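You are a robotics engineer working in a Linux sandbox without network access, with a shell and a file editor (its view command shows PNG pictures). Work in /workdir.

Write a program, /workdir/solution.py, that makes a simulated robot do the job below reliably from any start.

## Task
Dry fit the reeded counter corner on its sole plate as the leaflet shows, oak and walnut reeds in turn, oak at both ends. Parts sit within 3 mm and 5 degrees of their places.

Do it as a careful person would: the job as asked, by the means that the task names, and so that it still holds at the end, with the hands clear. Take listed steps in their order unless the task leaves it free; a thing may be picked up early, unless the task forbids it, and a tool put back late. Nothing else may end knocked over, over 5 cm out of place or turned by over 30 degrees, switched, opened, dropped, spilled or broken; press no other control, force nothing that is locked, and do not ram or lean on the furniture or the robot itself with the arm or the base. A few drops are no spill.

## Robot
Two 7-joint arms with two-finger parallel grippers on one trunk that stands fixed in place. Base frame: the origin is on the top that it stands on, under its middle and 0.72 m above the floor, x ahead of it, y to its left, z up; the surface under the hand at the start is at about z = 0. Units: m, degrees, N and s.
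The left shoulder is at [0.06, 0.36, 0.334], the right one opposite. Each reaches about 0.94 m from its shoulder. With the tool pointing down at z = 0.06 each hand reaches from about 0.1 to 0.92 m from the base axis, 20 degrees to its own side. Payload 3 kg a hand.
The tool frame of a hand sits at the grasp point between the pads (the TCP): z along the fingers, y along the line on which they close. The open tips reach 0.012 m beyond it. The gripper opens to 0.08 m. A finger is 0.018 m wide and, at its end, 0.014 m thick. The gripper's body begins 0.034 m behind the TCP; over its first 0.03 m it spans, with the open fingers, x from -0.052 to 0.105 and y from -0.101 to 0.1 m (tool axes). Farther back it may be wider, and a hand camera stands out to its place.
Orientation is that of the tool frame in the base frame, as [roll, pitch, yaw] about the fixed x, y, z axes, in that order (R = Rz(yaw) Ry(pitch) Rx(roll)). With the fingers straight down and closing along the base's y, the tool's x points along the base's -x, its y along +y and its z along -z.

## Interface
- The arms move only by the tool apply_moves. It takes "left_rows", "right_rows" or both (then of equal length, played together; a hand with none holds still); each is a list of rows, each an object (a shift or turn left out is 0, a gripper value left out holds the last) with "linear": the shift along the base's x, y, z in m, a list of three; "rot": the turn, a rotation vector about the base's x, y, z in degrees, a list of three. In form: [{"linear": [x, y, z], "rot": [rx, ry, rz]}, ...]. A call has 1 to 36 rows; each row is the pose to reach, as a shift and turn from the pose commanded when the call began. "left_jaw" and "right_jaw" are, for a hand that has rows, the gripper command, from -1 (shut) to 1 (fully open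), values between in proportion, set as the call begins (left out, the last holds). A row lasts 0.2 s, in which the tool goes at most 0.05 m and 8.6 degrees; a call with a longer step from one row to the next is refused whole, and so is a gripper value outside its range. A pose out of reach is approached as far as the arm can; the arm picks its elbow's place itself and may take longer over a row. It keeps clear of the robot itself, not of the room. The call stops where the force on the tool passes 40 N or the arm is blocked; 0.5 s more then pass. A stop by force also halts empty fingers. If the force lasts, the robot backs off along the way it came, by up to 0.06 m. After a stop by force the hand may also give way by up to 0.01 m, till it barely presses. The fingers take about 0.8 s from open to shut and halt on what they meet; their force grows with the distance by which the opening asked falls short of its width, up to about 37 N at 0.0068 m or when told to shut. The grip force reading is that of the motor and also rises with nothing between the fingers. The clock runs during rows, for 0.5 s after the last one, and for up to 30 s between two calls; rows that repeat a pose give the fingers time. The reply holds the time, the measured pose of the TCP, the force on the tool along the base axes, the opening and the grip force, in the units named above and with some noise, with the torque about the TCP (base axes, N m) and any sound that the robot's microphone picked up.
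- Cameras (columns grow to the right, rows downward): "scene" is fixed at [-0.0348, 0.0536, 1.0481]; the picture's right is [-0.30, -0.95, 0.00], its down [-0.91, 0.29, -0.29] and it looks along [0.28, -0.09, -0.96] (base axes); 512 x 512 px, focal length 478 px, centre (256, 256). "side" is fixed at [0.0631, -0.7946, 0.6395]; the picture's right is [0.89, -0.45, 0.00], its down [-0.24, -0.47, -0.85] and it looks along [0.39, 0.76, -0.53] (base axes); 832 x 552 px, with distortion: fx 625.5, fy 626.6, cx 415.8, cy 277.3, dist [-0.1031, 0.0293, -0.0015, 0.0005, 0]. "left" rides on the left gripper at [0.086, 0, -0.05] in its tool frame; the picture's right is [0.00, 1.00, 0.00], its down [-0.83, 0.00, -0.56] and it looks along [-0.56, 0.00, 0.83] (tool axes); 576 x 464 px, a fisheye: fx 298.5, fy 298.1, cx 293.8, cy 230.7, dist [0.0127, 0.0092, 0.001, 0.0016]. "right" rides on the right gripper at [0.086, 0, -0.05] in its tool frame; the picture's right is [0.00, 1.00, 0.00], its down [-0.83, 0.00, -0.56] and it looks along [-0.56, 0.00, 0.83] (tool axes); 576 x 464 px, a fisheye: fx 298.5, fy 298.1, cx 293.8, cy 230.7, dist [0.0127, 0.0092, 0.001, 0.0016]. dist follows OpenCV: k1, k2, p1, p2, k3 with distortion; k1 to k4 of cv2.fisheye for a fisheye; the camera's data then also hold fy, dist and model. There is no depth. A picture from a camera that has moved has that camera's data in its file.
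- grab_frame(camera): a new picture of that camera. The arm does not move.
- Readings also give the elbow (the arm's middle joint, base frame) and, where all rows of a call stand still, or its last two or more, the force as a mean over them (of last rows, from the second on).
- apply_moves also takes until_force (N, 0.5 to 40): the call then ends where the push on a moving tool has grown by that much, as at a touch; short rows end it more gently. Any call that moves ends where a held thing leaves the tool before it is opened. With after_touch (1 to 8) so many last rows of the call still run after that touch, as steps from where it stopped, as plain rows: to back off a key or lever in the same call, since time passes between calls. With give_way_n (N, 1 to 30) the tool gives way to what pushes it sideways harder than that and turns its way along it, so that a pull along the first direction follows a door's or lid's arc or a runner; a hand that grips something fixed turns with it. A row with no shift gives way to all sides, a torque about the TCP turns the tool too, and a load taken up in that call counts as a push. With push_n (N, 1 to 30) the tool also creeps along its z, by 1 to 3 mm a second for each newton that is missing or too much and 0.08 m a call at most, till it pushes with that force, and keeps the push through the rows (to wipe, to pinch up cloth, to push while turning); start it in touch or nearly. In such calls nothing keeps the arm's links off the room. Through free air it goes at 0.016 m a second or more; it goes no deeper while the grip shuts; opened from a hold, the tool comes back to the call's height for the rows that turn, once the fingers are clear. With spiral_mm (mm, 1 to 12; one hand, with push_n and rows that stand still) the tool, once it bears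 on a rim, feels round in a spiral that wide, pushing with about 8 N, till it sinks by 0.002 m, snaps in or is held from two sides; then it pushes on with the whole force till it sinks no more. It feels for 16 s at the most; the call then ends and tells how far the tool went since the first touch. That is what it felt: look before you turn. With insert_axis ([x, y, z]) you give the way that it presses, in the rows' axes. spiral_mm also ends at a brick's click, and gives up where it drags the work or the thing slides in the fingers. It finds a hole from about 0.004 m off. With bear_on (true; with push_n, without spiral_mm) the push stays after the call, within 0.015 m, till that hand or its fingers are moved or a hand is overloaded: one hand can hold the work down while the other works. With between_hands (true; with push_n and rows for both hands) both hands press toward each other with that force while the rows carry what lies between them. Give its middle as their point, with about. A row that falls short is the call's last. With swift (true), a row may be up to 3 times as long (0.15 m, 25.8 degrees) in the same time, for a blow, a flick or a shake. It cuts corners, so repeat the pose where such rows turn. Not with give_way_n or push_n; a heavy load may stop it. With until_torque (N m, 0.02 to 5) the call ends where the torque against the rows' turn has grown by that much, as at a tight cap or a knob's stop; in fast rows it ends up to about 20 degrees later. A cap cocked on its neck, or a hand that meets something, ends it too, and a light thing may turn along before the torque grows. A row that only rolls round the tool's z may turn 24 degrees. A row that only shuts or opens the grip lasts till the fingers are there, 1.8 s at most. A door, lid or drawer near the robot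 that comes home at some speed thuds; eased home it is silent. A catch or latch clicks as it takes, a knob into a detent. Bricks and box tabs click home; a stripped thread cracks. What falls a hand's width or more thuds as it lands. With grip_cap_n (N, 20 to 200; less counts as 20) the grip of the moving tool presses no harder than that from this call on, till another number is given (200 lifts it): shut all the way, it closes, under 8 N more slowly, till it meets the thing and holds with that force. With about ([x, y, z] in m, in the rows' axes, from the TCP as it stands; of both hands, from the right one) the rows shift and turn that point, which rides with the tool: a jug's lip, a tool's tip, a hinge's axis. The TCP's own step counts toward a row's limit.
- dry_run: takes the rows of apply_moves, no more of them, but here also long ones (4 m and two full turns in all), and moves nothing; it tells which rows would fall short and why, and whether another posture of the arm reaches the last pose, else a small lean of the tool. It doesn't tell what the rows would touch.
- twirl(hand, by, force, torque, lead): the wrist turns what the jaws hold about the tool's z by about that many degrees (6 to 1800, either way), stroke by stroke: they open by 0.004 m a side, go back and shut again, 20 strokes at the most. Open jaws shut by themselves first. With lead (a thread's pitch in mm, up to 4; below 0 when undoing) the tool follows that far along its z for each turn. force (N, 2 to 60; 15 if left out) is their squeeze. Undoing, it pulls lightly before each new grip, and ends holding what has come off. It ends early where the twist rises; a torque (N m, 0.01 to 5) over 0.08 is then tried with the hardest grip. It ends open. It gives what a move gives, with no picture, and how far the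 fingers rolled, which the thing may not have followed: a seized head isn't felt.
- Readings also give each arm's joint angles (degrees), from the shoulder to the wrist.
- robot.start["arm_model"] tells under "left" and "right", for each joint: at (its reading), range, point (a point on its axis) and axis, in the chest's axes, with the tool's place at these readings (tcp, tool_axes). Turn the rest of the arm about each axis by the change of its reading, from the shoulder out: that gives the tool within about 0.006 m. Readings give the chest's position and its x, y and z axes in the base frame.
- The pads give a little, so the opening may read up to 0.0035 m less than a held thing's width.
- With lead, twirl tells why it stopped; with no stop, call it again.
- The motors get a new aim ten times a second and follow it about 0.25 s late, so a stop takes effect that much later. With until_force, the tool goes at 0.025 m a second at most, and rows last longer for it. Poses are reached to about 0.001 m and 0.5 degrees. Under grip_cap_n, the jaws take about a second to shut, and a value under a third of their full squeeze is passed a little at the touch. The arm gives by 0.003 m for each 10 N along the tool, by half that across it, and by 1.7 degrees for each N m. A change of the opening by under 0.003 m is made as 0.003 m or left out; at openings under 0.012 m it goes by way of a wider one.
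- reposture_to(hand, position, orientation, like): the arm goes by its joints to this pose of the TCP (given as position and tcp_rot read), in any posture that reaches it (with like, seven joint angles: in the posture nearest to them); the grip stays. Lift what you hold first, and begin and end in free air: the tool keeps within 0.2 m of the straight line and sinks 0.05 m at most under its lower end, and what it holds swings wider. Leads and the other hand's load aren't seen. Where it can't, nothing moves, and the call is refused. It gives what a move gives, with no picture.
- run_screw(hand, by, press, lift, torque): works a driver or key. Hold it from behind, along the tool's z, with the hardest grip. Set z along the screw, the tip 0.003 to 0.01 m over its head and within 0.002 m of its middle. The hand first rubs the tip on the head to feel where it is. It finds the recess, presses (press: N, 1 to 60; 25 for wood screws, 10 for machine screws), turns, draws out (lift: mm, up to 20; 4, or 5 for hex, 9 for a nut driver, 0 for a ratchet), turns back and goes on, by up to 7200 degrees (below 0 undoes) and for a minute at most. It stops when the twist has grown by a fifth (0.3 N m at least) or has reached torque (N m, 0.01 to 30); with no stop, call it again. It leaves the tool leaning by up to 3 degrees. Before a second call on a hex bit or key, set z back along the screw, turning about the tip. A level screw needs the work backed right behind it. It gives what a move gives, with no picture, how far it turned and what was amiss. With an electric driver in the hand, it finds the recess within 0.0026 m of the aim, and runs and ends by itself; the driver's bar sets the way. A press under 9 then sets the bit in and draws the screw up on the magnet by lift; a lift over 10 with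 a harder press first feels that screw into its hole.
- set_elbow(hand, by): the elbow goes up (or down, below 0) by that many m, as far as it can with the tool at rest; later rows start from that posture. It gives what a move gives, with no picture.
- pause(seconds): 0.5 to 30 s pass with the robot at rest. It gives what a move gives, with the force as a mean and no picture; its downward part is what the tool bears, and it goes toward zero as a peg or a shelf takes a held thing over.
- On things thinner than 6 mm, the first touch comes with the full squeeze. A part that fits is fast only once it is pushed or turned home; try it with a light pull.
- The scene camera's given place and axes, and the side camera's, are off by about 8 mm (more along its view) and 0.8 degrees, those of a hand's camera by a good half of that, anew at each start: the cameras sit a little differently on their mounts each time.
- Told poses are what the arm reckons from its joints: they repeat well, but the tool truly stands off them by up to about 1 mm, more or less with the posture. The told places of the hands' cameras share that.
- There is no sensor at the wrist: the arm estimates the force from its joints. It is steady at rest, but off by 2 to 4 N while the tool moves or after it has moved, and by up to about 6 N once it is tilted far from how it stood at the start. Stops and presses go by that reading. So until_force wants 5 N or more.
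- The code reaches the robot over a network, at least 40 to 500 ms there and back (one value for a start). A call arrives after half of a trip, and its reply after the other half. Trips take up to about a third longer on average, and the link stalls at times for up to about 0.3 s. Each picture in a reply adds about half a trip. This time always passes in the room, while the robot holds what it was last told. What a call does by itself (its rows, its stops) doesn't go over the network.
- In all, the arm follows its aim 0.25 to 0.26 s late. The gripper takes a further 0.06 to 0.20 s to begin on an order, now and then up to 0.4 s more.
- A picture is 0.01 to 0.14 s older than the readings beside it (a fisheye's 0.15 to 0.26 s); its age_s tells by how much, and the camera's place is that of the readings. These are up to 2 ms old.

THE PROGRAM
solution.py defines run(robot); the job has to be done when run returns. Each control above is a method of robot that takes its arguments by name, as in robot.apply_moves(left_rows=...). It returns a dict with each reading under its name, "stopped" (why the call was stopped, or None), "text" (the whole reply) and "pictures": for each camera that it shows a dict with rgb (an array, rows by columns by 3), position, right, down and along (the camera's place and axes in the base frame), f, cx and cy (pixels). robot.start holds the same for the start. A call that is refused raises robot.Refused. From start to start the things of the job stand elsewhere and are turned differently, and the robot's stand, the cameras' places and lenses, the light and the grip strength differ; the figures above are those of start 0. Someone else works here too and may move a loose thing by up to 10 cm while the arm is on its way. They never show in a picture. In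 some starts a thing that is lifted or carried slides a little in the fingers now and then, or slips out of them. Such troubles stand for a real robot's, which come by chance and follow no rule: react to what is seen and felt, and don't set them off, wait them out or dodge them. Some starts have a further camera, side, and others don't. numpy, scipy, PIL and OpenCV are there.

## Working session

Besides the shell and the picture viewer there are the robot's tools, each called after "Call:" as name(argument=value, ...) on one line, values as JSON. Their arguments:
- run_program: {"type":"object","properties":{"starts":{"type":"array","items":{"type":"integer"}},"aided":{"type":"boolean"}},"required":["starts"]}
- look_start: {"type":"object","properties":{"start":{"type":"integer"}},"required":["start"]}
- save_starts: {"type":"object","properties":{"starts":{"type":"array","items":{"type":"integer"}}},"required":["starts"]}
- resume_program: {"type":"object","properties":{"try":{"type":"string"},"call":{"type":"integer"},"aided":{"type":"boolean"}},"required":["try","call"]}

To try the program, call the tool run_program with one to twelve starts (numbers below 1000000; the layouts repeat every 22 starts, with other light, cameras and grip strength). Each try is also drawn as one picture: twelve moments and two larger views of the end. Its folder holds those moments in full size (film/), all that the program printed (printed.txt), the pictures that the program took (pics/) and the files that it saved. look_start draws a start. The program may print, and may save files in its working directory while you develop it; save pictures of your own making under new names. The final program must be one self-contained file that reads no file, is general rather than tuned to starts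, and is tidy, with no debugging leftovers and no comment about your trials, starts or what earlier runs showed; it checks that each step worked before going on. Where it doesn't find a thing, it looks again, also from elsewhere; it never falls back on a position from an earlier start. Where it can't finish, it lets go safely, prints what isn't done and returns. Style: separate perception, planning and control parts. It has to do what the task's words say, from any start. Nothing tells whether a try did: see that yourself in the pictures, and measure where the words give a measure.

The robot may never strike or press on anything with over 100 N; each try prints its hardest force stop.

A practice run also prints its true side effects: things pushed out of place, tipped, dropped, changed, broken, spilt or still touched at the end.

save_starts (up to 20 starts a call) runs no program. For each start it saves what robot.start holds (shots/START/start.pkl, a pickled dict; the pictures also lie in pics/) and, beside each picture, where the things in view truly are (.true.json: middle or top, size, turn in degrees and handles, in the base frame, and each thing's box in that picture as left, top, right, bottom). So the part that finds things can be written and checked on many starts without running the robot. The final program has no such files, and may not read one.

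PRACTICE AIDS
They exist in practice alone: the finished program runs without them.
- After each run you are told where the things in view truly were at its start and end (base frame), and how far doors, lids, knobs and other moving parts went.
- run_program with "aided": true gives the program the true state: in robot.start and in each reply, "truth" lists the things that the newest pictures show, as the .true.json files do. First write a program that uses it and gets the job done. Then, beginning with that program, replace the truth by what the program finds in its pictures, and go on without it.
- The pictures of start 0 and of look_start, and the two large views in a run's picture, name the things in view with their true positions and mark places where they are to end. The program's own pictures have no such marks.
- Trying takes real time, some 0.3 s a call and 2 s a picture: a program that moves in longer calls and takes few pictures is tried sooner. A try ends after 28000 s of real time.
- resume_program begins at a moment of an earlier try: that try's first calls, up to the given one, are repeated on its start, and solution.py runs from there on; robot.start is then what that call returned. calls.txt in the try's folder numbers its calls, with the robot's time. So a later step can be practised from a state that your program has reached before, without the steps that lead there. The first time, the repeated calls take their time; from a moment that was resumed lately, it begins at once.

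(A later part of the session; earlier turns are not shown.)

```bash
cd /workdir && cat src/10_models.py
```

```text
# =============================================================================
# Models of the things
# =============================================================================

ARC_INNER, ARC_OUTER, ARC_HALF_ANGLE = 135 * MM, 193 * MM, 45.0
STUD_RADIUS, STUD_ANGLES = 152 * MM, (-36.0, -12.0, 12.0, 36.0)
REED_RADIUS, REED_ANGLES = 177.5 * MM, tuple(9.75 * k for k in range(-4, 5))
DOWEL_RADIUS, DOWEL_ANGLES = 152 * MM, (-24.0, 0.0, 24.0)
PLATE_HEIGHT, RIB_HEIGHT, CAP_HEIGHT = 24 * MM, 18 * MM, 22 * MM
STUD_LENGTH, STUD_WIDTH, STUD_THICKNESS = 102 * MM, 40 * MM, 18 * MM
TENON_LENGTH, TENON_WIDTH = 16 * MM, 22 * MM
REED_LENGTH, REED_WIDTH, REED_DEPTH = 105 * MM, 22 * MM, 18 * MM
DOWEL_LENGTH, DOWEL_WIDTH, DOWEL_DEPTH = 28 * MM, 12 * MM, 14 * MM
PLAY = 0.4 * MM
RACK_HEIGHT, RACK_FLOOR = 30 * MM, 6 * MM
LEAFLET_WIDTH, LEAFLET_LENGTH, LEAFLET_LEAN = 0.45, 0.32, 30.0


@dataclass(eq=False)
class Shape:
    """What a kind of thing looks like and what room it takes.

    `edges` has a row for each sample of an edge: its place, its direction and
    the normals of the two faces that meet there. `rims` marks the samples on
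    the border of a top face, which show even where they are no outline.
    """
    name: str
    material: str
    edges: np.ndarray
    rims: np.ndarray
    boxes: Boxes
    skin: np.ndarray
    spacing: float
    bright: bool = False
    round: bool = False
    size: tuple = (0.0, 0.0, 0.0)


def on_arc(radius, angle, height=0.0):
    """A pose on an arc about the origin, with x along the arc and y toward its centre."""
    return turn("z", angle) @ shift(radius, 0, height) @ turn("z", 90)


def rectangle(width, depth):
    return np.array([[1, 1], [-1, 1], [-1, -1], [1, -1]]) * (width / 2, depth / 2)


def circle(diameter, count=32):
    angles = np.arange(count) * 2 * np.pi / count
    return np.c_[np.cos(angles), np.sin(angles)] * diameter / 2


def sample_edge(start, end, face_a, face_b, spacing):
    count = max(1, round(length(end - start) / spacing))
    return [(start + (end - start) * (k + 0.5) / count, unit(end - start), face_a, face_b) for k in range(count)]


def loft_edges(rings, spacing):
    """The edges of a convex solid given by (polygon, height) rings from its foot to its top."""
    rings = np.array([np.c_[polygon, np.full(len(polygon), z)] for polygon, z in rings])
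    after = np.roll(rings, -1, 1)
    walls = unit(np.cross(after[:-1] - rings[:-1], rings[1:] - rings[:-1]))
    faces = np.concatenate([np.broadcast_to(-UP, walls[:1].shape), walls, np.broadcast_to(UP, walls[:1].shape)])
    edges = []
    for i, j in np.ndindex(rings.shape[:2]):
        edges += sample_edge(rings[i, j], after[i, j], faces[i + 1, j], faces[i, j], spacing)
        if i < len(walls) and length(rings[i + 1, j] - rings[i, j]) > spacing:
            edges += sample_edge(rings[i, j], rings[i + 1, j], walls[i, j], walls[i, j - 1], spacing)
    return np.array(edges)


def chamfered(section, height, chamfer):
    """Rings of a bar with chamfered ends; section(less) is its polygon, narrower by `less`."""
    end, half = section(2 * chamfer), height / 2
    return [(end, -half), (section(0), chamfer - half), (section(0), half - chamfer), (end, half)]


def along_axis(height):
    return np.outer(np.linspace(-0.4, 0.4, 9) * height, UP)


def rod_shape(name, material, width, height, chamfer):
    spacing = width / 10
    edges = loft_edges(chamfered(lambda less: circle(width - less), height, chamfer), spacing)
    boxes = Boxes([turn("z", a) for a in (0, 60, 120)], [(0.49 * width, 0.26 * width, height / 2)] * 3)
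    return Shape(name, material, edges, np.zeros(len(edges), bool), boxes, along_axis(height), spacing,
                 round=True, size=(width, width, height))


def stud_shape():
    spacing, half = 2 * MM, STUD_LENGTH / 2 - TENON_LENGTH
    boxes = Boxes([EYE, EYE], [(STUD_WIDTH / 2, STUD_THICKNESS / 2, half),
                               (TENON_WIDTH / 2, STUD_THICKNESS / 2, STUD_LENGTH / 2)])
    body = loft_edges([(rectangle(STUD_WIDTH, STUD_THICKNESS), z) for z in (-half, half)], spacing)
    tenons = loft_edges(chamfered(lambda less: rectangle(TENON_WIDTH - less, STUD_THICKNESS - less),
                                  STUD_LENGTH, 1.5 * MM), spacing)
    edges = np.concatenate([body[np.abs(body[:, 0, 0]) > TENON_WIDTH / 2], tenons[np.abs(tenons[:, 0, 2]) > half]])
    return Shape("stud", "plywood", edges, np.zeros(len(edges), bool), boxes, along_axis(STUD_LENGTH), spacing,
                 size=(STUD_WIDTH, STUD_THICKNESS, STUD_LENGTH))


def arc_outline(inner=ARC_INNER, outer=ARC_OUTER, half_angle=ARC_HALF_ANGLE):
    angles = np.radians(np.linspace(-half_angle, half_angle, 61))
    ring = np.c_[np.cos(angles), np.sin(angles)]
    return np.concatenate([ring * outer, ring[::-1] * inner])


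def arc_holes(with_dowels):
    holes = [(on_arc(REED_RADIUS, a), circle(REED_WIDTH + 2 * PLAY, 24)) for a in REED_ANGLES]
    holes += [(on_arc(STUD_RADIUS, a), rectangle(TENON_WIDTH + 2 * PLAY, STUD_THICKNESS + 2 * PLAY))
              for a in STUD_ANGLES]
    if with_dowels:
        holes += [(on_arc(DOWEL_RADIUS, a), circle(DOWEL_WIDTH + 2 * PLAY, 16)) for a in DOWEL_ANGLES]
    return [polygon @ frame[:2, :2].T + frame[:2, 3] for frame, polygon in holes]


def arc_shape(name, material, height, holes=()):
    """A quarter ring; its origin is the ring's centre, level with its underside."""
    spacing, edges = 3 * MM, []
    for polygon in [arc_outline()] + [hole[::-1] for hole in holes]:
        corners = np.c_[polygon, np.full(len(polygon), height)]
        for start, end in zip(corners, np.roll(corners, -1, 0)):
            edges += sample_edge(start, end, UP, unit(np.cross(end - start, UP)), spacing)
    middle, width = (ARC_INNER + ARC_OUTER) / 2, ARC_OUTER - ARC_INNER
    angles = np.linspace(-40.5, 40.5, 10)
    boxes = Boxes([on_arc(middle, a, height / 2) for a in angles], [(14 * MM, width / 2, height / 2)] * len(angles))
    skin = np.array([on_arc(r, a, height)[:3, 3] for r in (139 * MM, 164 * MM) for a in (-42, -24, -5, 5, 24, 42)])
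    return Shape(name, material, np.array(edges), np.ones(len(edges), bool), boxes, skin, spacing,
                 bright=bool(holes), size=(width, width, height))


def block_shape(name, material, width, depth, height):
    spacing = 5 * MM
    edges = loft_edges([(rectangle(width, depth), z) for z in (0, height)], spacing)
    skin = np.c_[rectangle(0.9 * width, 0.8 * depth), np.full(4, height)]
    return Shape(name, material, edges, edges[:, 2, 2] > 0.99,
                 Boxes(shift(z=height / 2), (width / 2, depth / 2, height / 2)), skin, spacing,
                 size=(width, depth, height))


def leaflet_shape():
    """A board that leans back, toward its x, from the middle of its foot."""
    board = turn("y", LEAFLET_LEAN - 90) @ shift(LEAFLET_LENGTH / 2, 0, -2 * MM)
    flat = block_shape("leaflet", "paper", LEAFLET_LENGTH, LEAFLET_WIDTH, 2 * MM)
    edges = flat.edges[flat.rims] @ board[:3, :3].T
    edges[:, 0] += board[:3, 3]
    return Shape("leaflet", "paper", edges, np.ones(len(edges), bool), flat.boxes.placed(board),
                 carry(board, flat.skin), flat.spacing, bright=True)


PLATE = arc_shape("sole plate", "plywood", PLATE_HEIGHT, arc_holes(False))
RIB = arc_shape("top rib", "plywood", RIB_HEIGHT, arc_holes(True))
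CAP = arc_shape("cap", "oak board", CAP_HEIGHT)
STUD = stud_shape()
OAK_REED = rod_shape("oak reed", "oak", REED_WIDTH, REED_LENGTH, 1.5 * MM)
WALNUT_REED = rod_shape("walnut reed", "walnut", REED_WIDTH, REED_LENGTH, 1.5 * MM)
DOWEL = rod_shape("dowel", "beech", DOWEL_WIDTH, DOWEL_LENGTH, 1.0 * MM)
RACK = block_shape("rack", "fibreboard", 0.266, 0.106, RACK_HEIGHT)
CARTON = block_shape("carton", "card", 0.220, 0.134, 0.080)
LEAFLET = leaflet_shape()
BRACKETS = Boxes([on_arc(ARC_INNER - 12 * MM, a, 10 * MM) for a in (-27, 27)], [(10 * MM, 13 * MM, 10 * MM)] * 2)


@dataclass(eq=False)
class Thing:
    shape: Shape
    pose: np.ndarray
    fitted: bool = False

    @property
    def boxes(self):
        return self.shape.boxes.placed(self.pose)

    @property
    def middle(self):
        return self.boxes.centres.mean(0)

    def at(self, frame):
        return Thing(self.shape, frame)


# =============================================================================
# Model of the robot
# =============================================================================

HANDS = ("left", "right")
JAW_OPEN = 80 * MM
FINGER_TIP = 12 * MM
TOOL_DOWN = turn("y", 180)
CAMERA_MOUNT = shift(0.0864, 0, -0.0503) @ turn("y", -34.2) @ turn("z", 90)
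CAMERA_POST = Boxes.spanning((-140, 75, -65, 65, 0, 150), (-150, -20, -45, 45, 0, 1000))
PALM = Boxes.spanning((-22, 22, -102, 102, -60, -34), (-33, 33, -104, 104, -110, -60),
                      (-53, -30, -18, 18, -88, -44), (70, 107, -18, 18, -88, -44),
                      (20, 80, -10, 10, -100, -66), (-46, 46, -100, 100, -160, -110))


def fingers(opening):
    """Both fingers in the tool frame, each as a pad and two steps of its slanting stem."""
    half = opening / 2 / MM
    return Boxes.spanning(*[(-x, x, side * (half + near), side * (half + far), low, high) for side in (-1, 1)
                            for x, near, far, low, high in ((9, 0, 14, -8, 12), (10, 3, 20, -18, -8),
                                                            (11, 3, 27, -34, -18))])


def about(axis, angles):
    x, y, z = axis
    skew = np.array([[0, -z, y], [z, 0, -x], [-y, x, 0.0]])
    angles = np.asarray(angles)[..., None, None]
    return np.eye(3) + np.sin(angles) * skew + (1 - np.cos(angles)) * (skew @ skew)


def angle_about(axis, start, end):
    return np.arctan2(dot(np.cross(start, end), axis), dot(start, end) - dot(start, axis) * dot(end, axis))


def two_turns(outer, inner, start, end, branch):
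    """The angles about two crossing axes that take one vector to another, inner turn first."""
    cosine, normal = outer @ inner, np.cross(outer, inner)
    a = (cosine * dot(start, inner) - dot(end, outer)) / (cosine ** 2 - 1)
    b = (cosine * dot(end, outer) - dot(start, inner)) / (cosine ** 2 - 1)
    c = branch * np.sqrt((dot(start, start) - a * a - b * b - 2 * a * b * cosine) / (normal @ normal))
    between = a[..., None] * outer + b[..., None] * inner + c[..., None] * normal
    return angle_about(outer, between, end), angle_about(inner, start, between)


class ArmModel:
    """Kinematics of one arm, and balls that stand for its links. Joint angles are in radians."""

    def __init__(self, start, hand):
        model = start["arm_model"][hand]
        chest = pose(start["chest position"], np.array(start["chest axes"]).T)
        self.side = 1.0 if hand == "left" else -1.0
        self.zero, self.limits = np.radians(model["at"]), np.radians(model["range"])
        self.axes = unit(np.array(model["axis"]) @ chest[:3, :3].T)
        self.points = carry(chest, model["point"])
        self.tool = chest @ pose(model["tcp"], Rotation.from_matrix(np.array(model["tool_axes"]).T).as_matrix())
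        self.shoulder = self.points[1]
        self.ball_links, self.ball_centres, self.ball_radii = map(np.array, zip(*self._balls()))
        links = self.ball_links
        self.ball_pairs = np.nonzero((links[:, None] >= 5) & (links[:, None] - links[None] >= 4))

    def _balls(self):
        shoulder, elbow, wrist = self.points[[1, 3, 5]]
        upper = unit(self.points[2] - shoulder)
        fore = self.axes[4] * np.sign(self.axes[4] @ (wrist - elbow))
        inward = -self.side * self.axes[5]
        balls = [(0, shoulder - UP * d, 0.068) for d in (0.0, 0.06, 0.12, 0.18, 0.24, 0.30)]
        balls += [(0, shoulder - (0.07, 0, 0.30), 0.085)]
        balls += [(1, shoulder + self.axes[1] * d, 0.062) for d in (-0.06, 0.06)]
        balls += [(2, shoulder + upper * d, 0.062) for d in (0.07, 0.14, 0.21)]
        balls += [(3, elbow + self.axes[3] * d, 0.062) for d in (-0.05, 0.05)]
        balls += [(4, wrist - fore * d, 0.06) for d in (0.32, 0.26, 0.21)]
        balls += [(5, wrist - fore * d + inward * 0.075, 0.04) for d in (0.16, 0.11, 0.055, 0.0)]
        balls += [(5, wrist + inward * 0.02, 0.055)]
        balls += [(6, carry(self.tool, (0, 0, -z)), 0.048) for z in (0.14, 0.19, 0.24)]
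        balls += [(7, carry(self.tool, (0, y, -0.07)), 0.038) for y in (-0.07, -0.035, 0, 0.035, 0.07)]
        balls += [(7, carry(self.tool, (0.088, 0, -0.066)), 0.025)]
        balls += [(7, carry(self.tool, (0, y, -0.01)), 0.022) for y in (-0.045, 0.045)]
        return balls

    def _links(self, joints):
        frames = [np.broadcast_to(EYE, joints.shape[:-1] + (4, 4))]
        for i, (axis, point) in enumerate(zip(self.axes, self.points)):
            step = frames[0].copy()
            step[..., :3, :3] = about(axis, joints[..., i] - self.zero[i])
            step[..., :3, 3] = point - step[..., :3, :3] @ point
            frames.append(frames[-1] @ step)
        return np.stack(frames, -3)

    def forward(self, joints):
        return self._links(joints)[..., 7, :, :] @ self.tool

    def balls(self, joints):
        frames = self._links(joints)[..., self.ball_links, :, :]
        return times(frames[..., :3, :3], self.ball_centres) + frames[..., :3, 3]

    def own_gap(self, joints):
        """The least gap between the arm's far and near links."""
        centres, (i, j) = self.balls(joints), self.ball_pairs
        return (length(centres[..., i, :] - centres[..., j, :]) - self.ball_radii[i] - self.ball_radii[j]).min(-1)

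    def margins(self, joints):
        return np.degrees(np.minimum(joints - self.limits[:, 0], self.limits[:, 1] - joints))

    def postures(self, tool, count=110):
        """All postures that reach a tool pose, found by sweeping the last joint."""
        shoulder, elbow, wrist, axes = *self.points[[1, 3, 5]], self.axes
        motion = tool @ inverse(self.tool)
        t7 = np.linspace(*self.limits[6], count) - self.zero[6]
        r7 = about(axes[6], t7)
        seen = times(r7, carry(inverse(motion), shoulder) - self.points[6]) + self.points[6] - wrist
        upper, fore = shoulder - elbow, wrist - elbow
        found = []
        with np.errstate(invalid="ignore"):
            bend = np.arccos((upper @ upper + fore @ fore - dot(seen, seen)) / (2 * length(upper) * length(fore)))
            now = angle_about(axes[3], upper, fore)
            t4 = np.sign(now) * bend - now
            for wrist_branch, shoulder_branch in itertools.product((1, -1), repeat=2):
                t6, t5 = two_turns(axes[5], axes[4], times(about(axes[3], -t4), upper) - fore, seen, wrist_branch)
                outer = about(axes[3], t4) @ about(axes[4], -t5) @ about(axes[5], -t6) @ r7
                inner = motion[:3, :3] @ np.swapaxes(outer, 1, 2)
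                t1, t2 = two_turns(axes[0], axes[1], axes[2], inner @ axes[2], shoulder_branch)
                left = np.swapaxes(about(axes[0], t1) @ about(axes[1], t2), 1, 2) @ inner
                t3 = angle_about(axes[2], axes[3], left @ axes[3])
                found.append(np.c_[t1, t2, t3, t4, -t5, -t6, t7] + self.zero)
            middle = self.limits.mean(1)
            found = (np.concatenate(found) - middle + np.pi) % (2 * np.pi) - np.pi + middle
            return found[self.margins(found).min(1) > 0]

    def follow(self, joints, tools):
        """The postures of least motion along a row of tool poses, or None where it loses them."""
        track = []
        for tool in tools:
            for _ in range(8):
                links = self._links(joints)
                now = links[7] @ self.tool
                error = difference(now, tool)
                if length(error) < 5e-4:
                    break
                axes = times(links[:7, :3, :3], self.axes)
                points = times(links[:7, :3, :3], self.points) + links[:7, :3, 3]
                jacobian = np.c_[np.cross(axes, now[:3, 3] - points), axes].T
                joints = joints + jacobian.T @ np.linalg.solve(jacobian @ jacobian.T + 1e-5 * np.eye(6), error)
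            else:
                return None
            track.append(joints)
        return np.array(track)
```

```bash
cd /workdir && cat src/20_perception.py && cat t1.py && cat tr.py && cat probe_lib.py
```

```text
# =============================================================================
# Perception: pictures
# =============================================================================

# Each material's range of hue (degrees) and of saturation, in log colour ratios against the bench top.
MATERIALS = {"plywood": (54, 76, 0.26, 0.72), "oak": (55, 76, 0.46, 1.3), "oak board": (42, 60, 0.62, 1.4),
             "walnut": (5, 42, 0.22, 1.1), "beech": (44, 66, 0.32, 0.85), "fibreboard": (30, 50, 0.32, 0.75),
             "card": (43, 62, 0.46, 1.2)}
MATERIAL_NAMES = list(MATERIALS) + ["paper"]


def lookup(image, pixels):
    """Values of an image at a two-dimensional array of sub-pixel places."""
    return cv2.remap(image, pixels.astype(np.float32), None, cv2.INTER_LINEAR, borderMode=cv2.BORDER_REPLICATE)


class Lens:
    """A hand's fisheye camera, with what has been learnt of how it sits on its mount."""

    def __init__(self, picture):
        self.focal = np.array([picture["f"], picture["fy"]])
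        self.centre = np.array([picture["cx"], picture["cy"]])
        self.bending = np.r_[picture["dist"][::-1], 1.0]
        self.size = np.array(picture["rgb"].shape[1::-1])
        self.error = EYE
        self.bench_tint = None
        grid = np.stack(np.meshgrid(*[np.arange(0, n, 2) for n in self.size]), -1)
        self.coarse_rays = self.rays(grid)

    def project(self, points):
        across = np.hypot(points[..., 0], points[..., 1]) + 1e-12
        angle = np.arctan2(across, points[..., 2])
        scale = angle * np.polyval(self.bending, angle * angle) / across
        return points[..., :2] * scale[..., None] * self.focal + self.centre

    def rays(self, pixels):
        flat = (pixels - self.centre) / self.focal
        angle = bent = length(flat)
        for _ in range(6):
            angle = bent / np.polyval(self.bending, angle * angle)
        return np.concatenate([unit(flat) * np.sin(angle)[..., None], np.cos(angle)[..., None]], -1)

    def covers(self, pixels, border=6):
        inside = ((pixels > border) & (pixels < self.size - 1 - border)).all(-1)
        return inside & (length(pixels - self.centre) < 1.06 * self.focal[0] - border)


class View:
    """One picture of a hand's camera, with the pose of the tool and the robot's parts at that moment."""

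    def __init__(self, picture, lens, opening, links):
        axes = np.array([picture["right"], picture["down"], picture["along"]]).T
        self.told = pose(picture["position"], Rotation.from_matrix(axes).as_matrix())
        self.tool = self.told @ inverse(CAMERA_MOUNT)
        self.lens = lens
        self.robot = (fingers(opening).grown(1 * MM) + PALM[:2]).placed(self.tool) + links
        self.image = cv2.GaussianBlur(picture["rgb"].astype(np.float32), (0, 0), 0.7)
        if lens.bench_tint is None:
            lens.bench_tint = self._bench_tint()

    @property
    def camera(self):
        return self.told @ self.lens.error

    @property
    def eye(self):
        return self.camera[:3, 3]

    def project(self, points):
        return self.lens.project(carry(inverse(self.camera), points))

    def _bench_tint(self):
        """The colour ratios of the bench top, which is the least warm of the large surfaces."""
        colours = np.log(self.image[self.lens.size[1] // 10:self.lens.size[1] // 2].reshape(-1, 3) + 4)
        tints = -np.diff(colours[colours.mean(1) > np.percentile(colours.mean(1), 10)])
        warmth = tints.sum(1)
        return np.median(tints[warmth < np.percentile(warmth, 10) + 0.1], 0)

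    def likeness(self, material, colours=None):
        """From 0 to 1, how much each pixel, or each of the given colours, looks like a material."""
        logs = np.log((self.image if colours is None else colours) + 4)
        red, yellow = np.moveaxis(-np.diff(logs) - self.lens.bench_tint, -1, 0)
        hue, saturation = np.degrees(np.arctan2(yellow, red)), np.hypot(red, yellow)
        if material == "paper":
            bench = np.percentile(self.image[::4, ::4, 1], 40)
            return (1 - ramp(saturation, 0.2, 0.3)) * ramp(logs[..., 1] - np.log(bench + 4), 0.15, 0.35)
        hue_low, hue_high, low, high = MATERIALS[material]
        like = (ramp(hue, hue_low - 4, hue_low + 2) * ramp(-hue, -hue_high - 4, -hue_high + 2)
                * ramp(saturation, low - 0.08, low + 0.02) * ramp(-saturation, -high - 0.12, -high))
        if material == "walnut":
            like *= ramp(np.log(np.percentile(self.image[::4, ::4, 1], 40) + 4) - logs[..., 1], -0.15, 0.05)
        return like

    def sees(self, points, blockers, slack=1 * MM):
        """Which points lie in the picture with neither the robot nor a blocker in front of them."""
        seen = self.lens.covers(self.project(points))
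        rays = points[seen] - self.eye
        seen[seen] = (self.robot + blockers).hits(self.eye, unit(rays)) > length(rays) - slack
        return seen

    def depths(self, boxes):
        """A half-size picture of the distance to the nearest of the boxes."""
        rays = self.lens.coarse_rays
        out = np.full(rays.shape[:2], np.inf, np.float32)
        boxes = boxes.placed(inverse(self.camera))
        for k, (centre, radius) in enumerate(zip(boxes.centres, length(boxes.halves))):
            away = length(centre)
            cone = rays @ centre > (np.sqrt(away ** 2 - radius ** 2) if away > radius else -away)
            out[cone] = np.minimum(out[cone], boxes[k].hits(np.zeros(3), rays[cone]))
        return out


# =============================================================================
# Perception: fitting a model's edges to pictures
# =============================================================================

@dataclass
class Trace:
    """Edges found in one view: the model's points, the normals there and the pixels found."""
    view: View
    points: np.ndarray
    normals: np.ndarray
    pixels: np.ndarray
    weights: np.ndarray
    sharp: np.ndarray

    def misses(self, frame):
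        """How many pixels each edge lies from the model, and how that changes as the model's point moves."""
        world = carry(frame, self.points)
        along = dot(self.view.project(world[:, None] + np.r_[np.zeros((1, 3)), 1e-5 * np.eye(3)]),
                    self.normals[:, None])
        return world, dot(self.pixels, self.normals) - along[:, 0], (along[:, 1:] - along[:, :1]) / 1e-5


def visible_edges(view, thing, blockers):
    """Those samples of a thing's edges that a view should show, with the way out of the thing at each."""
    shape = thing.shape
    edges = shape.edges @ thing.pose[:3, :3].T
    edges[:, 0] += thing.pose[:3, 3]
    facing = dot(edges[:, 2:], view.eye - edges[:, :1]) > 0
    outline = facing[:, 0] != facing[:, 1]
    index = np.flatnonzero(np.where(shape.rims, facing[:, 0], outline))
    if shape is STUD:
        blockers = blockers + thing.boxes.grown(-1.6 * MM)
    index = index[view.sees(edges[index, 0], blockers)]
    outward = edges[index, 3] + np.where(shape.rims[index, None], 0.0, edges[index, 2])
    return index, edges[index, 0], edges[index, 1], outward, outline[index]


def trace_edges(view, thing, blockers, doubt):
    """Look for each visible edge of a thing within `doubt` metres of where it should be."""
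    shape = thing.shape
    index, world, tangents, outward, outline = visible_edges(view, thing, blockers)
    if len(index) < 8:
        return None
    pixels = view.project(world)
    along = view.project(world + 1e-4 * tangents) - pixels
    weights = np.minimum(1.0, length(along) * shape.spacing / 1e-4 / 2.5)
    along = unit(along)
    normals = along[:, ::-1] * (1, -1)
    normals *= np.sign(dot(view.project(world + 1e-4 * outward) - pixels, normals))[:, None]

    reach = np.clip(doubt * view.lens.focal[0] / np.median(length(world - view.eye)), 2.0, 16.0)
    steps = np.arange(-np.ceil(reach) - 3, np.ceil(reach) + 3.1, 0.5)
    line = pixels[:, None] + normals[:, None] * steps[:, None]
    colours = sum(lookup(view.image, line + k * along[:, None]) for k in (-1, 0, 1)) / 3
    slopes = 2 * gaussian_filter1d(colours, 1.0, axis=1, order=1) / (colours.mean((1, 2))[:, None, None] + 10)
    inside = np.roll(colours, 4, 1)
    darkening = np.maximum(-slopes[..., :2].mean(-1), 0)
    if shape.bright:
        strength = darkening
    else:
        like = view.likeness(shape.material, inside)
        own = unit((inside * (like[..., None] + 0.01)).sum(1))[:, None]
        shading = dot(slopes, own)
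        tinting = length(slopes - shading[..., None] * own)
        strength = np.where(outline[:, None], np.hypot(2.5 * tinting, 0.3 * shading), darkening) * (0.3 + 0.7 * like)

    peaks = (strength >= np.roll(strength, 1, 1)) & (strength > np.roll(strength, -1, 1)) & (np.abs(steps) <= reach)
    best = (peaks * strength * np.exp(-0.5 * (steps / (0.7 * reach)) ** 2)).argmax(1).clip(1, len(steps) - 2)
    rows = np.arange(len(best))
    before, top, after = (strength[rows, best + k] for k in (-1, 0, 1))
    offsets = steps[best] + 0.25 * np.clip((before - after) / (before - 2 * top + after - 1e-9), -1, 1)
    sharp = ramp(top, 0.025, 0.07) * peaks[rows, best]
    return Trace(view, shape.edges[index, 0], normals, pixels + normals * offsets[:, None], weights, sharp)


def trust(trace, misses, tolerance):
    """Weights that fade out faint edges and strays; neighbouring samples err alike, so each counts little."""
    return trace.weights * trace.sharp / (1 + (misses / tolerance) ** 2) ** 2


def tolerance_of(misses):
    return max(0.7, 2.0 * np.median(np.abs(misses)))


def narrowing(doubt):
    return [doubt, doubt / 1.5, doubt / 2.5, min(doubt / 4, 1.5 * MM), min(doubt / 4, 1 * MM)]


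@dataclass
class Fit:
    """A fitted pose, the share of its visible edges that the pictures bear out, and how many those are."""
    pose: np.ndarray
    support: float
    count: float

    def holds(self, support=0.5):
        return self.support > support and self.count > 8


def support_of(traces, frame):
    total = sum(t.weights.sum() for t in traces)
    borne = sum((t.weights * t.sharp * ramp(-np.abs(t.misses(frame)[1]), -1.6, -0.8)).sum() for t in traces)
    return Fit(frame, borne / max(total, 1e-9), total)


def fit_pose(views, thing, blockers, freedom, doubt, frame=None):
    """Move a thing until its edges lie on those of the views.

    `freedom` tells how far it may be expected to shift (m) and turn (degrees) along and about
    the axes of `frame`, which by default are the base's axes through its middle.
    """
    frame = pose(thing.middle) if frame is None else frame
    stiffness = np.diag(1 / np.maximum(np.r_[freedom[:3], np.radians(freedom[3:])], 1e-7) ** 2)
    start, moved, traces = inverse(frame) @ thing.pose, EYE, []
    for reach in narrowing(doubt):
        now = thing.at(frame @ moved @ start)
        traces = [t for t in (trace_edges(v, now, blockers, reach) for v in views) if t]
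        for _ in range(3 if traces else 0):
            matrix, vector = stiffness.copy(), -stiffness @ untwist(moved)
            for trace in traces:
                world, misses, slopes = trace.misses(frame @ moved @ start)
                slopes = slopes @ frame[:3, :3]
                rows = np.c_[slopes, np.cross(carry(inverse(frame), world), slopes)]
                weighted = rows.T * trust(trace, misses, tolerance_of(misses))
                matrix, vector = matrix + weighted @ rows, vector + weighted @ misses
            moved = twist(np.linalg.solve(matrix, vector)) @ moved
    return support_of(traces, frame @ moved @ start)


def resting(distance, degrees):
    """The freedom of a thing that stays flat on what bears it."""
    return (distance, distance, 0, 0, 0, degrees)


def calibrate(views, plate, blockers):
    """Learn how a camera sits on its mount from views of the sole plate, and return the plate's fit."""
    lens = views[0].lens
    stiffness = np.diag(1 / np.r_[[0.008] * 3, np.radians([0.8] * 3), 1.0, 1.0, 1.0] ** 2)
    traces = []
    for view in views:
        alone = fit_pose([view], plate, blockers, (0.02, 0.02, 0.006, 1, 1, 5), 12 * MM)
        if alone.holds():
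            traces.append(trace_edges(view, plate.at(alone.pose), blockers, 1 * MM))
    frame, middle = plate.pose, pose(plate.middle)
    for _ in range(8 if len(traces) >= 3 else 0):
        matrix, vector = stiffness.copy(), -stiffness @ np.r_[untwist(lens.error), 0, 0, 0]
        for trace in traces:
            world, misses, slopes = trace.misses(frame)
            camera = trace.view.camera
            local = slopes @ camera[:3, :3]
            rows = np.c_[-local, -np.cross(carry(inverse(camera), world), local),
                         slopes[:, :2], np.cross(world - middle[:3, 3], slopes)[:, 2]]
            weighted = rows.T * trust(trace, misses, tolerance_of(misses))
            matrix, vector = matrix + weighted @ rows, vector + weighted @ misses
        step = np.linalg.solve(matrix, vector)
        lens.error = lens.error @ twist(step[:6])
        frame = middle @ twist(np.r_[step[6:8], 0, 0, 0, step[8]]) @ inverse(middle) @ frame
    return support_of(traces if len(traces) >= 3 else [], frame)


import pickle,time,numpy as np,cv2
from sol import *
import sol
np.set_printoptions(suppress=True,linewidth=200,precision=3)
o=pickle.load(open('runs/006_start21/out.pkl','rb')); o5=pickle.load(open('runs/005_start21/out.pkl','rb'))
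L={h:Lens(o[1]['pic']) for h in HANDS}
def mk(e): return View(e['pic'],L[e['cam']],e['state'][e['cam']+'_grip_width'],Boxes())
V={i:mk(e) for i,e in enumerate(o) if i}
V5=[mk(e) for e in o5[1:10]]
plate=Thing(PLATE,shift(.435,.05)@turn('z',180))
for vs in(V5,[V[i] for i in range(14,23)]):
    t=time.time(); f=calibrate(vs,plate,Boxes()); e=untwist(vs[0].lens.error); print(e[:3]*1e3,np.degrees(e[3:]),f.support,f.count,f.pose[:3,3]*1e3,heading(f.pose),time.time()-t,vs[0].lens.bench_tint)
    for v in vs:
        g=fit_pose([v],plate.at(f.pose),Boxes(),(.01,.01,.01,0,0,3),3*MM); print((plate.at(g.pose).middle-plate.at(f.pose).middle)*1e3,end=' ')
    print()
def draw(v,things,scale=1,blockers=None):
    im=cv2.resize(np.clip(v.image*1.4,0,255).astype(np.uint8),None,fx=scale,fy=scale,interpolation=cv2.INTER_CUBIC)
    for t in things:
        for p in v.project(visible_edges(v,t,Boxes())[1]): cv2.circle(im,tuple(((p+.5)*scale-.5).round().astype(int)),0,(0,255,0))
    return im
if __name__=='__main__':
    def scan(name,make,vals,T,views,fr=resting(.02,10),d=6*MM):
        for val in vals:
            th=Thing(make(*val),T); f=fit_pose(views,th,Boxes(),fr,d); tr=[t for t in(trace_edges(v,th.at(f.pose),Boxes(),1*MM) for v in views) if t]
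            m=np.concatenate([t.misses(f.pose)[1][t.sharp>.5] for t in tr])
            print(name,val,'sup %.2f n %d'%(f.support,f.count),'med %.2f mad %.2f'%(np.median(m),np.median(abs(m))),f.pose[:3,3]*1e3,round(heading(f.pose),1))
    scan('holder',lambda *a:block_shape('r','fibreboard',*a),[(.266,.106,.03),(.268,.106,.03),(.27,.106,.028),(.27,.108,.026),(.266,.104,.032)],shift(.438,-.22)@turn('z',90.5),[V[i] for i in(25,26,27,33)])
    scan('rack',lambda *a:block_shape('r','fibreboard',*a),[(.266,.106,.03),(.264,.106,.03),(.262,.104,.03),(.262,.104,.032),(.266,.106,.028)],shift(.45,.277)@turn('z',99),[V[i] for i in(1,2,3,4,5)])
    scan('carton',lambda *a:block_shape('r','card',*a),[(.22,.134,.08),(.22,.13,.08),(.22,.14,.08),(.22,.134,.075),(.224,.136,.075),(.216,.132,.085)],shift(.652,.487)@turn('z',94),[V[i] for i in(11,12,3,2)])
    for c,yaw,ids in[((.407,-.01),-170,(6,7,8,9,10)),((.499,.02),24,(6,7,8,9,10)),((.191,-.012),-59,(14,15,16,23,24))]:
        scan('stud',lambda:STUD,[()],shift(*c,.051)@turn('z',yaw+5),[V[i] for i in ids])
        for i in ids: scan('   one',lambda:STUD,[()],shift(*c,.051)@turn('z',yaw+2),[V[i]],d=3*MM)
    scan('oak',lambda c:rod_shape('r','oak',.022,.105,c),[(.0005,),(.001,),(.0015,),(.002,),(.003,)],shift(.44,.166,.0585),[V[i] for i in(1,2,3,4,5)],d=3*MM)
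    scan('wal',lambda c:rod_shape('r','walnut',.022,.105,c),[(.0005,),(.0015,),(.003,)],shift(.492,.201,.0585),[V[i] for i in(1,2,3,4,5)],d=3*MM)
    scan('dowel',lambda c:rod_shape('r','beech',.012,.028,c),[(.0005,),(.001,),(.002,)],shift(.311,.086,.014),[V[i] for i in range(14,23)],d=3*MM)
import json,glob,sys
def truth(s):
    T={}
    for f in glob.glob(f'shots/{s}/pics/*.true.json'):
        for t in json.load(open(f))['things']:
            T[(t['name'],tuple(t.get('centre',t.get('top',[]))))]=t
    return sorted(T.values(),key=lambda t:t['name'])
if __name__=='__main__':
    for s in map(int,sys.argv[1:]):
        print('==',s, [f.split('_')[-1][:-4] for f in glob.glob(f'shots/{s}/pics/*.png')])
        T=truth(s)
        for t in T:
            if 'reed' in t['name'] and t['tilt']==0: continue
            print('  ',t['name'],t.get('centre'),t['size'],t['yaw'],t['tilt'],t.get('foot_top_z'),{k:v for k,v in t.items() if k not in('name','centre','size','yaw','tilt','foot_top_z','box')} or '')
        print('   reeds',len([t for t in T if 'reed' in t['name']]))
import time,pickle
class P:
    def __init__(s,robot):
        s.r=robot; s.st=dict(robot.start); s.K=arms(s.st); s.out=[]; s.cmd={h:s.tcp(h) for h in s.K}
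    def tcp(s,h): return pose(s.st[h+'_position'],Rot.from_euler('xyz',s.st[h+'_tcp_rot'],degrees=True))
    def q(s,h): return np.radians(s.st[h+'_joint angles'])
    def note(s,r): s.st.update({k:v for k,v in r.items() if k not in('truth','text','pictures')})
    def best(s,h,T):
        K=s.K[h]; q=K.ik(T,200); q=q[~np.isnan(q[:,0])]
        if not len(q): return None
        m=np.degrees(np.minimum(q-K.lim[:,0],K.lim[:,1]-q))
        c=(np.clip(25-m,0,None)**2).sum(1)/200+q[:,2]**2+q[:,4]**2+.05*((q-s.q(h))**2).sum(1)
        return q[c.argmin()]
    def goto(s,h,T,q=None):
        q=s.best(h,T) if q is None else q
        if q is None: print('no ik',T[:3,3]); return False
        t=time.time(); c=s.st['clock']; q0=s.q(h)
        try: r=s.r.reposture_to(hand=h,position=T[:3,3].tolist(),orientation=Rot.from_matrix(T[:3,:3]).as_euler('xyz',degrees=True).tolist(),like=np.degrees(q).tolist())
        except s.r.Refused as e: print('refused',T[:3,3].round(3),np.degrees(q).round(),e); return False
        s.note(r); s.cmd[h]=T
        print('goto',h,T[:3,3].round(3),r['stopped'],'err',((s.tcp(h)-T)[:3,3]*1e3).round(1),'dq',np.degrees(s.q(h)-q).round(),'span',np.degrees(abs(q-q0).max()).round(),'real %.1f sim %.1f'%(time.time()-t,r['clock']-c))
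        return True
    def line(s,h,T,jaw=None,hold=2,step=.04,**kw):
        C=s.cmd[h]; d=(T-C)[:3,3]; rv=Rot.from_matrix(T[:3,:3]@C[:3,:3].T).as_rotvec(degrees=True)
        n=int(max(1,np.ceil(np.linalg.norm(d)/step),np.ceil(np.linalg.norm(rv)/8)))
        rows=[{'linear':list(d*i/n),'rot':list(rv*i/n)} for i in range(1,n+1)]
        kw[h+'_rows']=rows+[rows[-1]]*hold
        if jaw is not None: kw[h+'_jaw']=jaw
        t=time.time(); q0=s.q(h); r=s.r.apply_moves(**kw); s.note(r); s.cmd[h]=T if not r['stopped'] else s.tcp(h)
        print('line',h,T[:3,3].round(3),r['stopped'],'err',((s.tcp(h)-T)[:3,3]*1e3).round(1),'dq',np.degrees(s.q(h)-q0).round(),r[h+'_grip_width'],r[h+'_finger_force'],r[h+'_ft_force'],'real %.1f'%(time.time()-t))
        return r
    def snap(s,h,tag=''):
        r=s.r.grab_frame(camera=h); s.out.append(dict(cam=h,tag=tag,pic=r['pictures'][h],state=dict((k,v) for k,v in s.st.items() if k not in('pictures','truth'))))
    def look(s,h,target,dist,yaw,pitch,tag):
        R=down(yaw,pitch); p=np.array(target)-R.apply([-0.43,0,0.903])*dist-R.apply([0.086,0,-0.05])
        if s.goto(h,pose(p,R)): s.snap(h,tag)
```

View /workdir/start0/pics/000_scene.png

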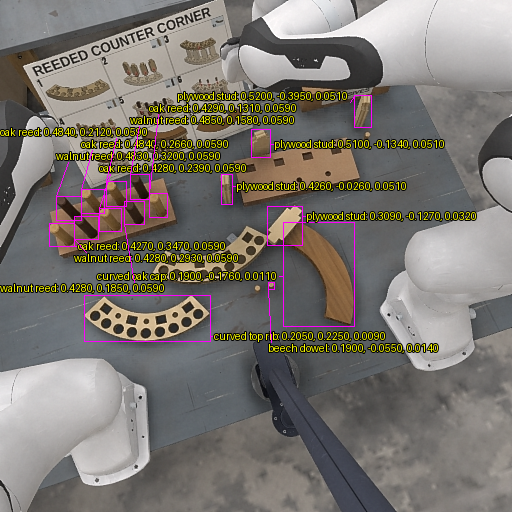

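View /workdir/start0/pics/000_side.png

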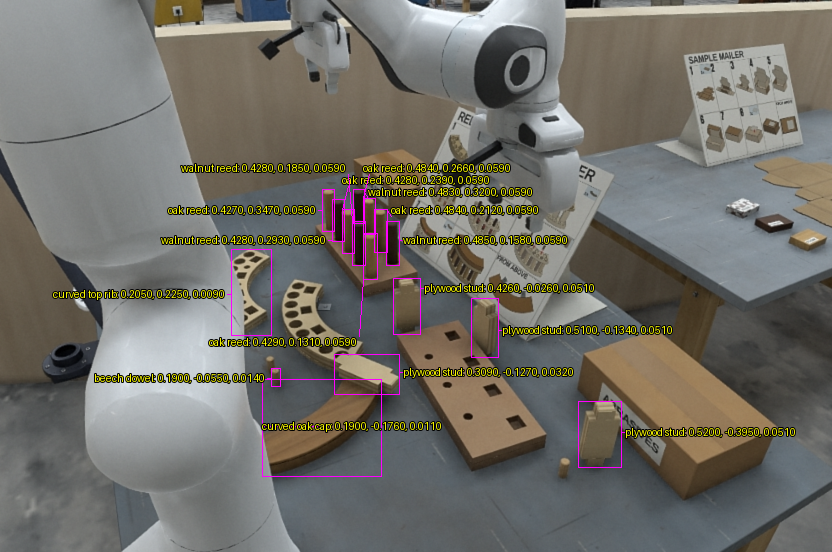

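```bash
cd /workdir && python3 tr.py 0 19 21 && cat shots/0/pics/000_scene.true.json | head -c 1500; ls runs/006_start21 runs/006_start21/film; cat cam.py
```

```text
== 0 ['scene', 'left', 'right', 'side']
   beech dowel [0.19, -0.055, 0.014] [0.012, 0.012, 0.028] 136.0 0 [0.0, 0.028] 
   curved oak cap [0.19, -0.176, 0.011] [0.273, 0.098, 0.022] 9.0 0 [0.0, 0.022] 
   curved top rib [0.205, 0.225, 0.009] [0.273, 0.098, 0.018] -107.0 0 [0.0, 0.018] 
   plywood stud [0.51, -0.134, 0.051] [0.04, 0.018, 0.102] -85.0 0 [0.0, 0.102] 
   plywood stud [0.52, -0.395, 0.051] [0.04, 0.018, 0.102] -24.0 0 [0.0, 0.102] 
   plywood stud [0.426, -0.026, 0.051] [0.04, 0.018, 0.102] 167.0 0 [0.0, 0.102] 
   plywood stud [0.309, -0.127, 0.032] [0.04, 0.018, 0.102] -147.0 88 [0.021, 0.043] 
   reeds 9
== 19 ['scene', 'left', 'right', 'side']
   beech dowel [0.482, -0.086, 0.014] [0.012, 0.012, 0.028] 73.0 0 [0.0, 0.028] 
   curved oak cap [0.209, -0.541, 0.011] [0.273, 0.098, 0.022] -169.0 0 [0.0, 0.022] 
   curved top rib [0.156, 0.16, 0.009] [0.273, 0.098, 0.018] 160.0 0 [0.0, 0.018] 
   plywood stud [0.431, -0.034, 0.009] [0.04, 0.018, 0.102] -100.0 90 [0.0, 0.018] 
   plywood stud [0.35, -0.315, 0.02] [0.04, 0.018, 0.102] 33.0 90 [0.0, 0.04] 
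   plywood stud [0.245, -0.288, 0.051] [0.04, 0.018, 0.102] 164.0 0 [0.0, 0.102] 
   plywood stud [0.552, -0.629, 0.009] [0.04, 0.018, 0.102] 4.0 90 [0.0, 0.018] 
   reeds 9
== 21 ['scene', 'left', 'right', 'side']
   beech dowel [0.311, 0.086, 0.014] [0.012, 0.012, 0.028] -56.0 0 [0.0, 0.028] 
   curved oak cap [0.298, -0.31, 0.011] [0.273, 0.098, 0.022] -98.0 0 [0.0, 0.022] 
   curved top rib [0.243, 0.316, 0.009] [0.273, 0.098, 0.018] -69.0 0 [0.0, 0.018] 
   plywood stud [0.191, -0.012, 0.051] [0.04, 0.018, 0.102] -59.0 0 [0.0, 0.102] 
   plywood stud [0.499, 0.02, 0.051] [0.04, 0.018, 0.102] 24.0 0 [0.0, 0.102] 
   plywood stud [0.407, -0.01, 0.051] [0.04, 0.018, 0.102] -170.0 0 [0.0, 0.102] 
   plywood stud [0.547, -0.287, 0.051] [0.04, 0.018, 0.102] 114.0 0 [0.0, 0.102] 
   reeds 9
{"time_s": 0.0, "things": [{"name": "curved top rib", "centre": [0.205, 0.225, 0.009], "size": [0.273, 0.098, 0.018], "yaw": -107.0, "tilt": 0, "foot_top_z": [0.0, 0.018], "box": [84, 295, 210, 341]}, {"name": "curved oak cap", "centre": [0.19, -0.176, 0.011], "size": [0.273, 0.098, 0.022], "yaw": 9.0, "tilt": 0, "foot_top_z": [0.0, 0.022], "box": [283, 222, 354, 326]}, {"name": "oak reed", "centre": [0.427, 0.347, 0.059], "size": [0.022, 0.022, 0.105], "yaw": -90.0, "tilt": 0, "foot_top_z": [0.006, 0.111], "box": [49, 223, 74, 246]}, {"name": "walnut reed", "centre": [0.428, 0.293, 0.059], "size": [0.022, 0.022, 0.105], "yaw": -90.0, "tilt": 0, "foot_top_z": [0.006, 0.111], "box": [74, 216, 98, 239]}, {"name": "oak reed", "centre": [0.428, 0.239, 0.059], "size": [0.022, 0.022, 0.105], "yaw": -90.0, "tilt": 0, "foot_top_z": [0.006, 0.111], "box": [99, 208, 121, 231]}, {"name": "walnut reed", "centre": [0.483, 0.32, 0.059], "size": [0.022, 0.022, 0.105], "yaw": -90.0, "tilt": 0, "foot_top_z":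 [0.006, 0.111], "box": [56, 196, 81, 220]}, {"name": "oak reed", "centre": [0.484, 0.266, 0.059], "size": [0.022, 0.022, 0.105], "yaw": -90.0, "tilt": 0, "foot_top_z": [0.006, 0.111], "box": [81, 189, 104, 213]}, {"name": "walnut reed", "centre": [0.428, 0.185, 0.059], "size": [0.022, 0.022, 0.105], "yaw": -90.0, "tilt": 0, "foot_top_z": [0.006, 0.111], "box": [124, 201, 144, 224]}, {"name": "oak reed", "centre": [0.484, 0.212, 0.059], "size": [0.022, 0.022, 0.105], "yaw": -90.0, "tilt": runs/006_start21:
calls.txt
film
film.png
out.pkl
pics
printed.txt
solution.py

runs/006_start21/film:
00_0s.png
01_11s.png
02_21s.png
03_32s.png
04_44s.png
05_60s.png
06_78s.png
07_94s.png
08_106s.png
09_118s.png
10_134s.png
11_143s.png
import numpy as np, cv2
from scipy.spatial.transform import Rotation as Rot
class Cam:
    def __init__(s,pic,delta=None):
        s.img=pic['rgb']; s.p=np.array(pic['position'],float)
        R=np.array([pic['right'],pic['down'],pic['along']],float).T
        u,_,vt=np.linalg.svd(R); s.R=u@vt
        if delta is not None:
            s.p=s.p+s.R@delta[:3]; s.R=s.R@Rot.from_rotvec(delta[3:6]).as_matrix()
        s.f=np.array([pic['f'],pic.get('fy',pic['f'])]); s.c=np.array([pic['cx'],pic['cy']],float)
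        s.k=pic.get('dist'); s.model=pic.get('model')
    def proj(s,P):
        X=(np.asarray(P,float)-s.p)@s.R
        if s.model=='fisheye':
            r=np.hypot(X[...,0],X[...,1])+1e-12; t=np.arctan2(r,X[...,2]); t2=t*t
            td=t*(1+t2*(s.k[0]+t2*(s.k[1]+t2*(s.k[2]+t2*s.k[3]))))
            xy=X[...,:2]*(td/r)[...,None]
        else:
            xy=X[...,:2]/X[...,2:]
            if s.model=='radial':
                x,y=xy[...,0],xy[...,1]; r2=x*x+y*y; k=s.k; g=1+r2*(k[0]+r2*(k[1]+r2*k[4]))
                xy=np.stack([x*g+2*k[2]*x*y+k[3]*(r2+2*x*x),y*g+k[2]*(r2+2*y*y)+2*k[3]*x*y],-1)
        return xy*s.f+s.c
    def ray(s,uv):
        xy=(np.asarray(uv,float)-s.c)/s.f
        if s.model=='fisheye':
            td=np.hypot(xy[...,0],xy[...,1])+1e-12; t=td.copy()
            for _ in range(8):
                t2=t*t; t=td/(1+t2*(s.k[0]+t2*(s.k[1]+t2*(s.k[2]+t2*s.k[3]))))
            X=np.concatenate([xy*(np.sin(t)/td)[...,None],np.cos(t)[...,None]],-1)
        else:
            if s.model=='radial':
                sh=xy.shape; xy=cv2.undistortPoints(xy.reshape(-1,1,2),np.eye(3),np.array(s.k)).reshape(sh)
            X=np.concatenate([xy,np.ones_like(xy[...,:1])],-1); X/=np.linalg.norm(X,axis=-1,keepdims=True)
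        return X@s.R.T
    def hit(s,uv,z):
        d=s.ray(uv); return s.p+d*((z-s.p[2])/d[...,2])[...,None]
    def ortho(s,x0,x1,y0,y1,z,res):
        xs=np.arange(x1,x0,-res); ys=np.arange(y1,y0,-res)
        P=np.stack(np.broadcast_arrays(xs[:,None],ys[None,:],z),-1)
        uv=s.proj(P).astype(np.float32)
        return cv2.remap(s.img,uv[...,0],uv[...,1],cv2.INTER_CUBIC)
def save(name,rgb): cv2.imwrite('v/'+name,np.ascontiguousarray(rgb[...,::-1]))
```

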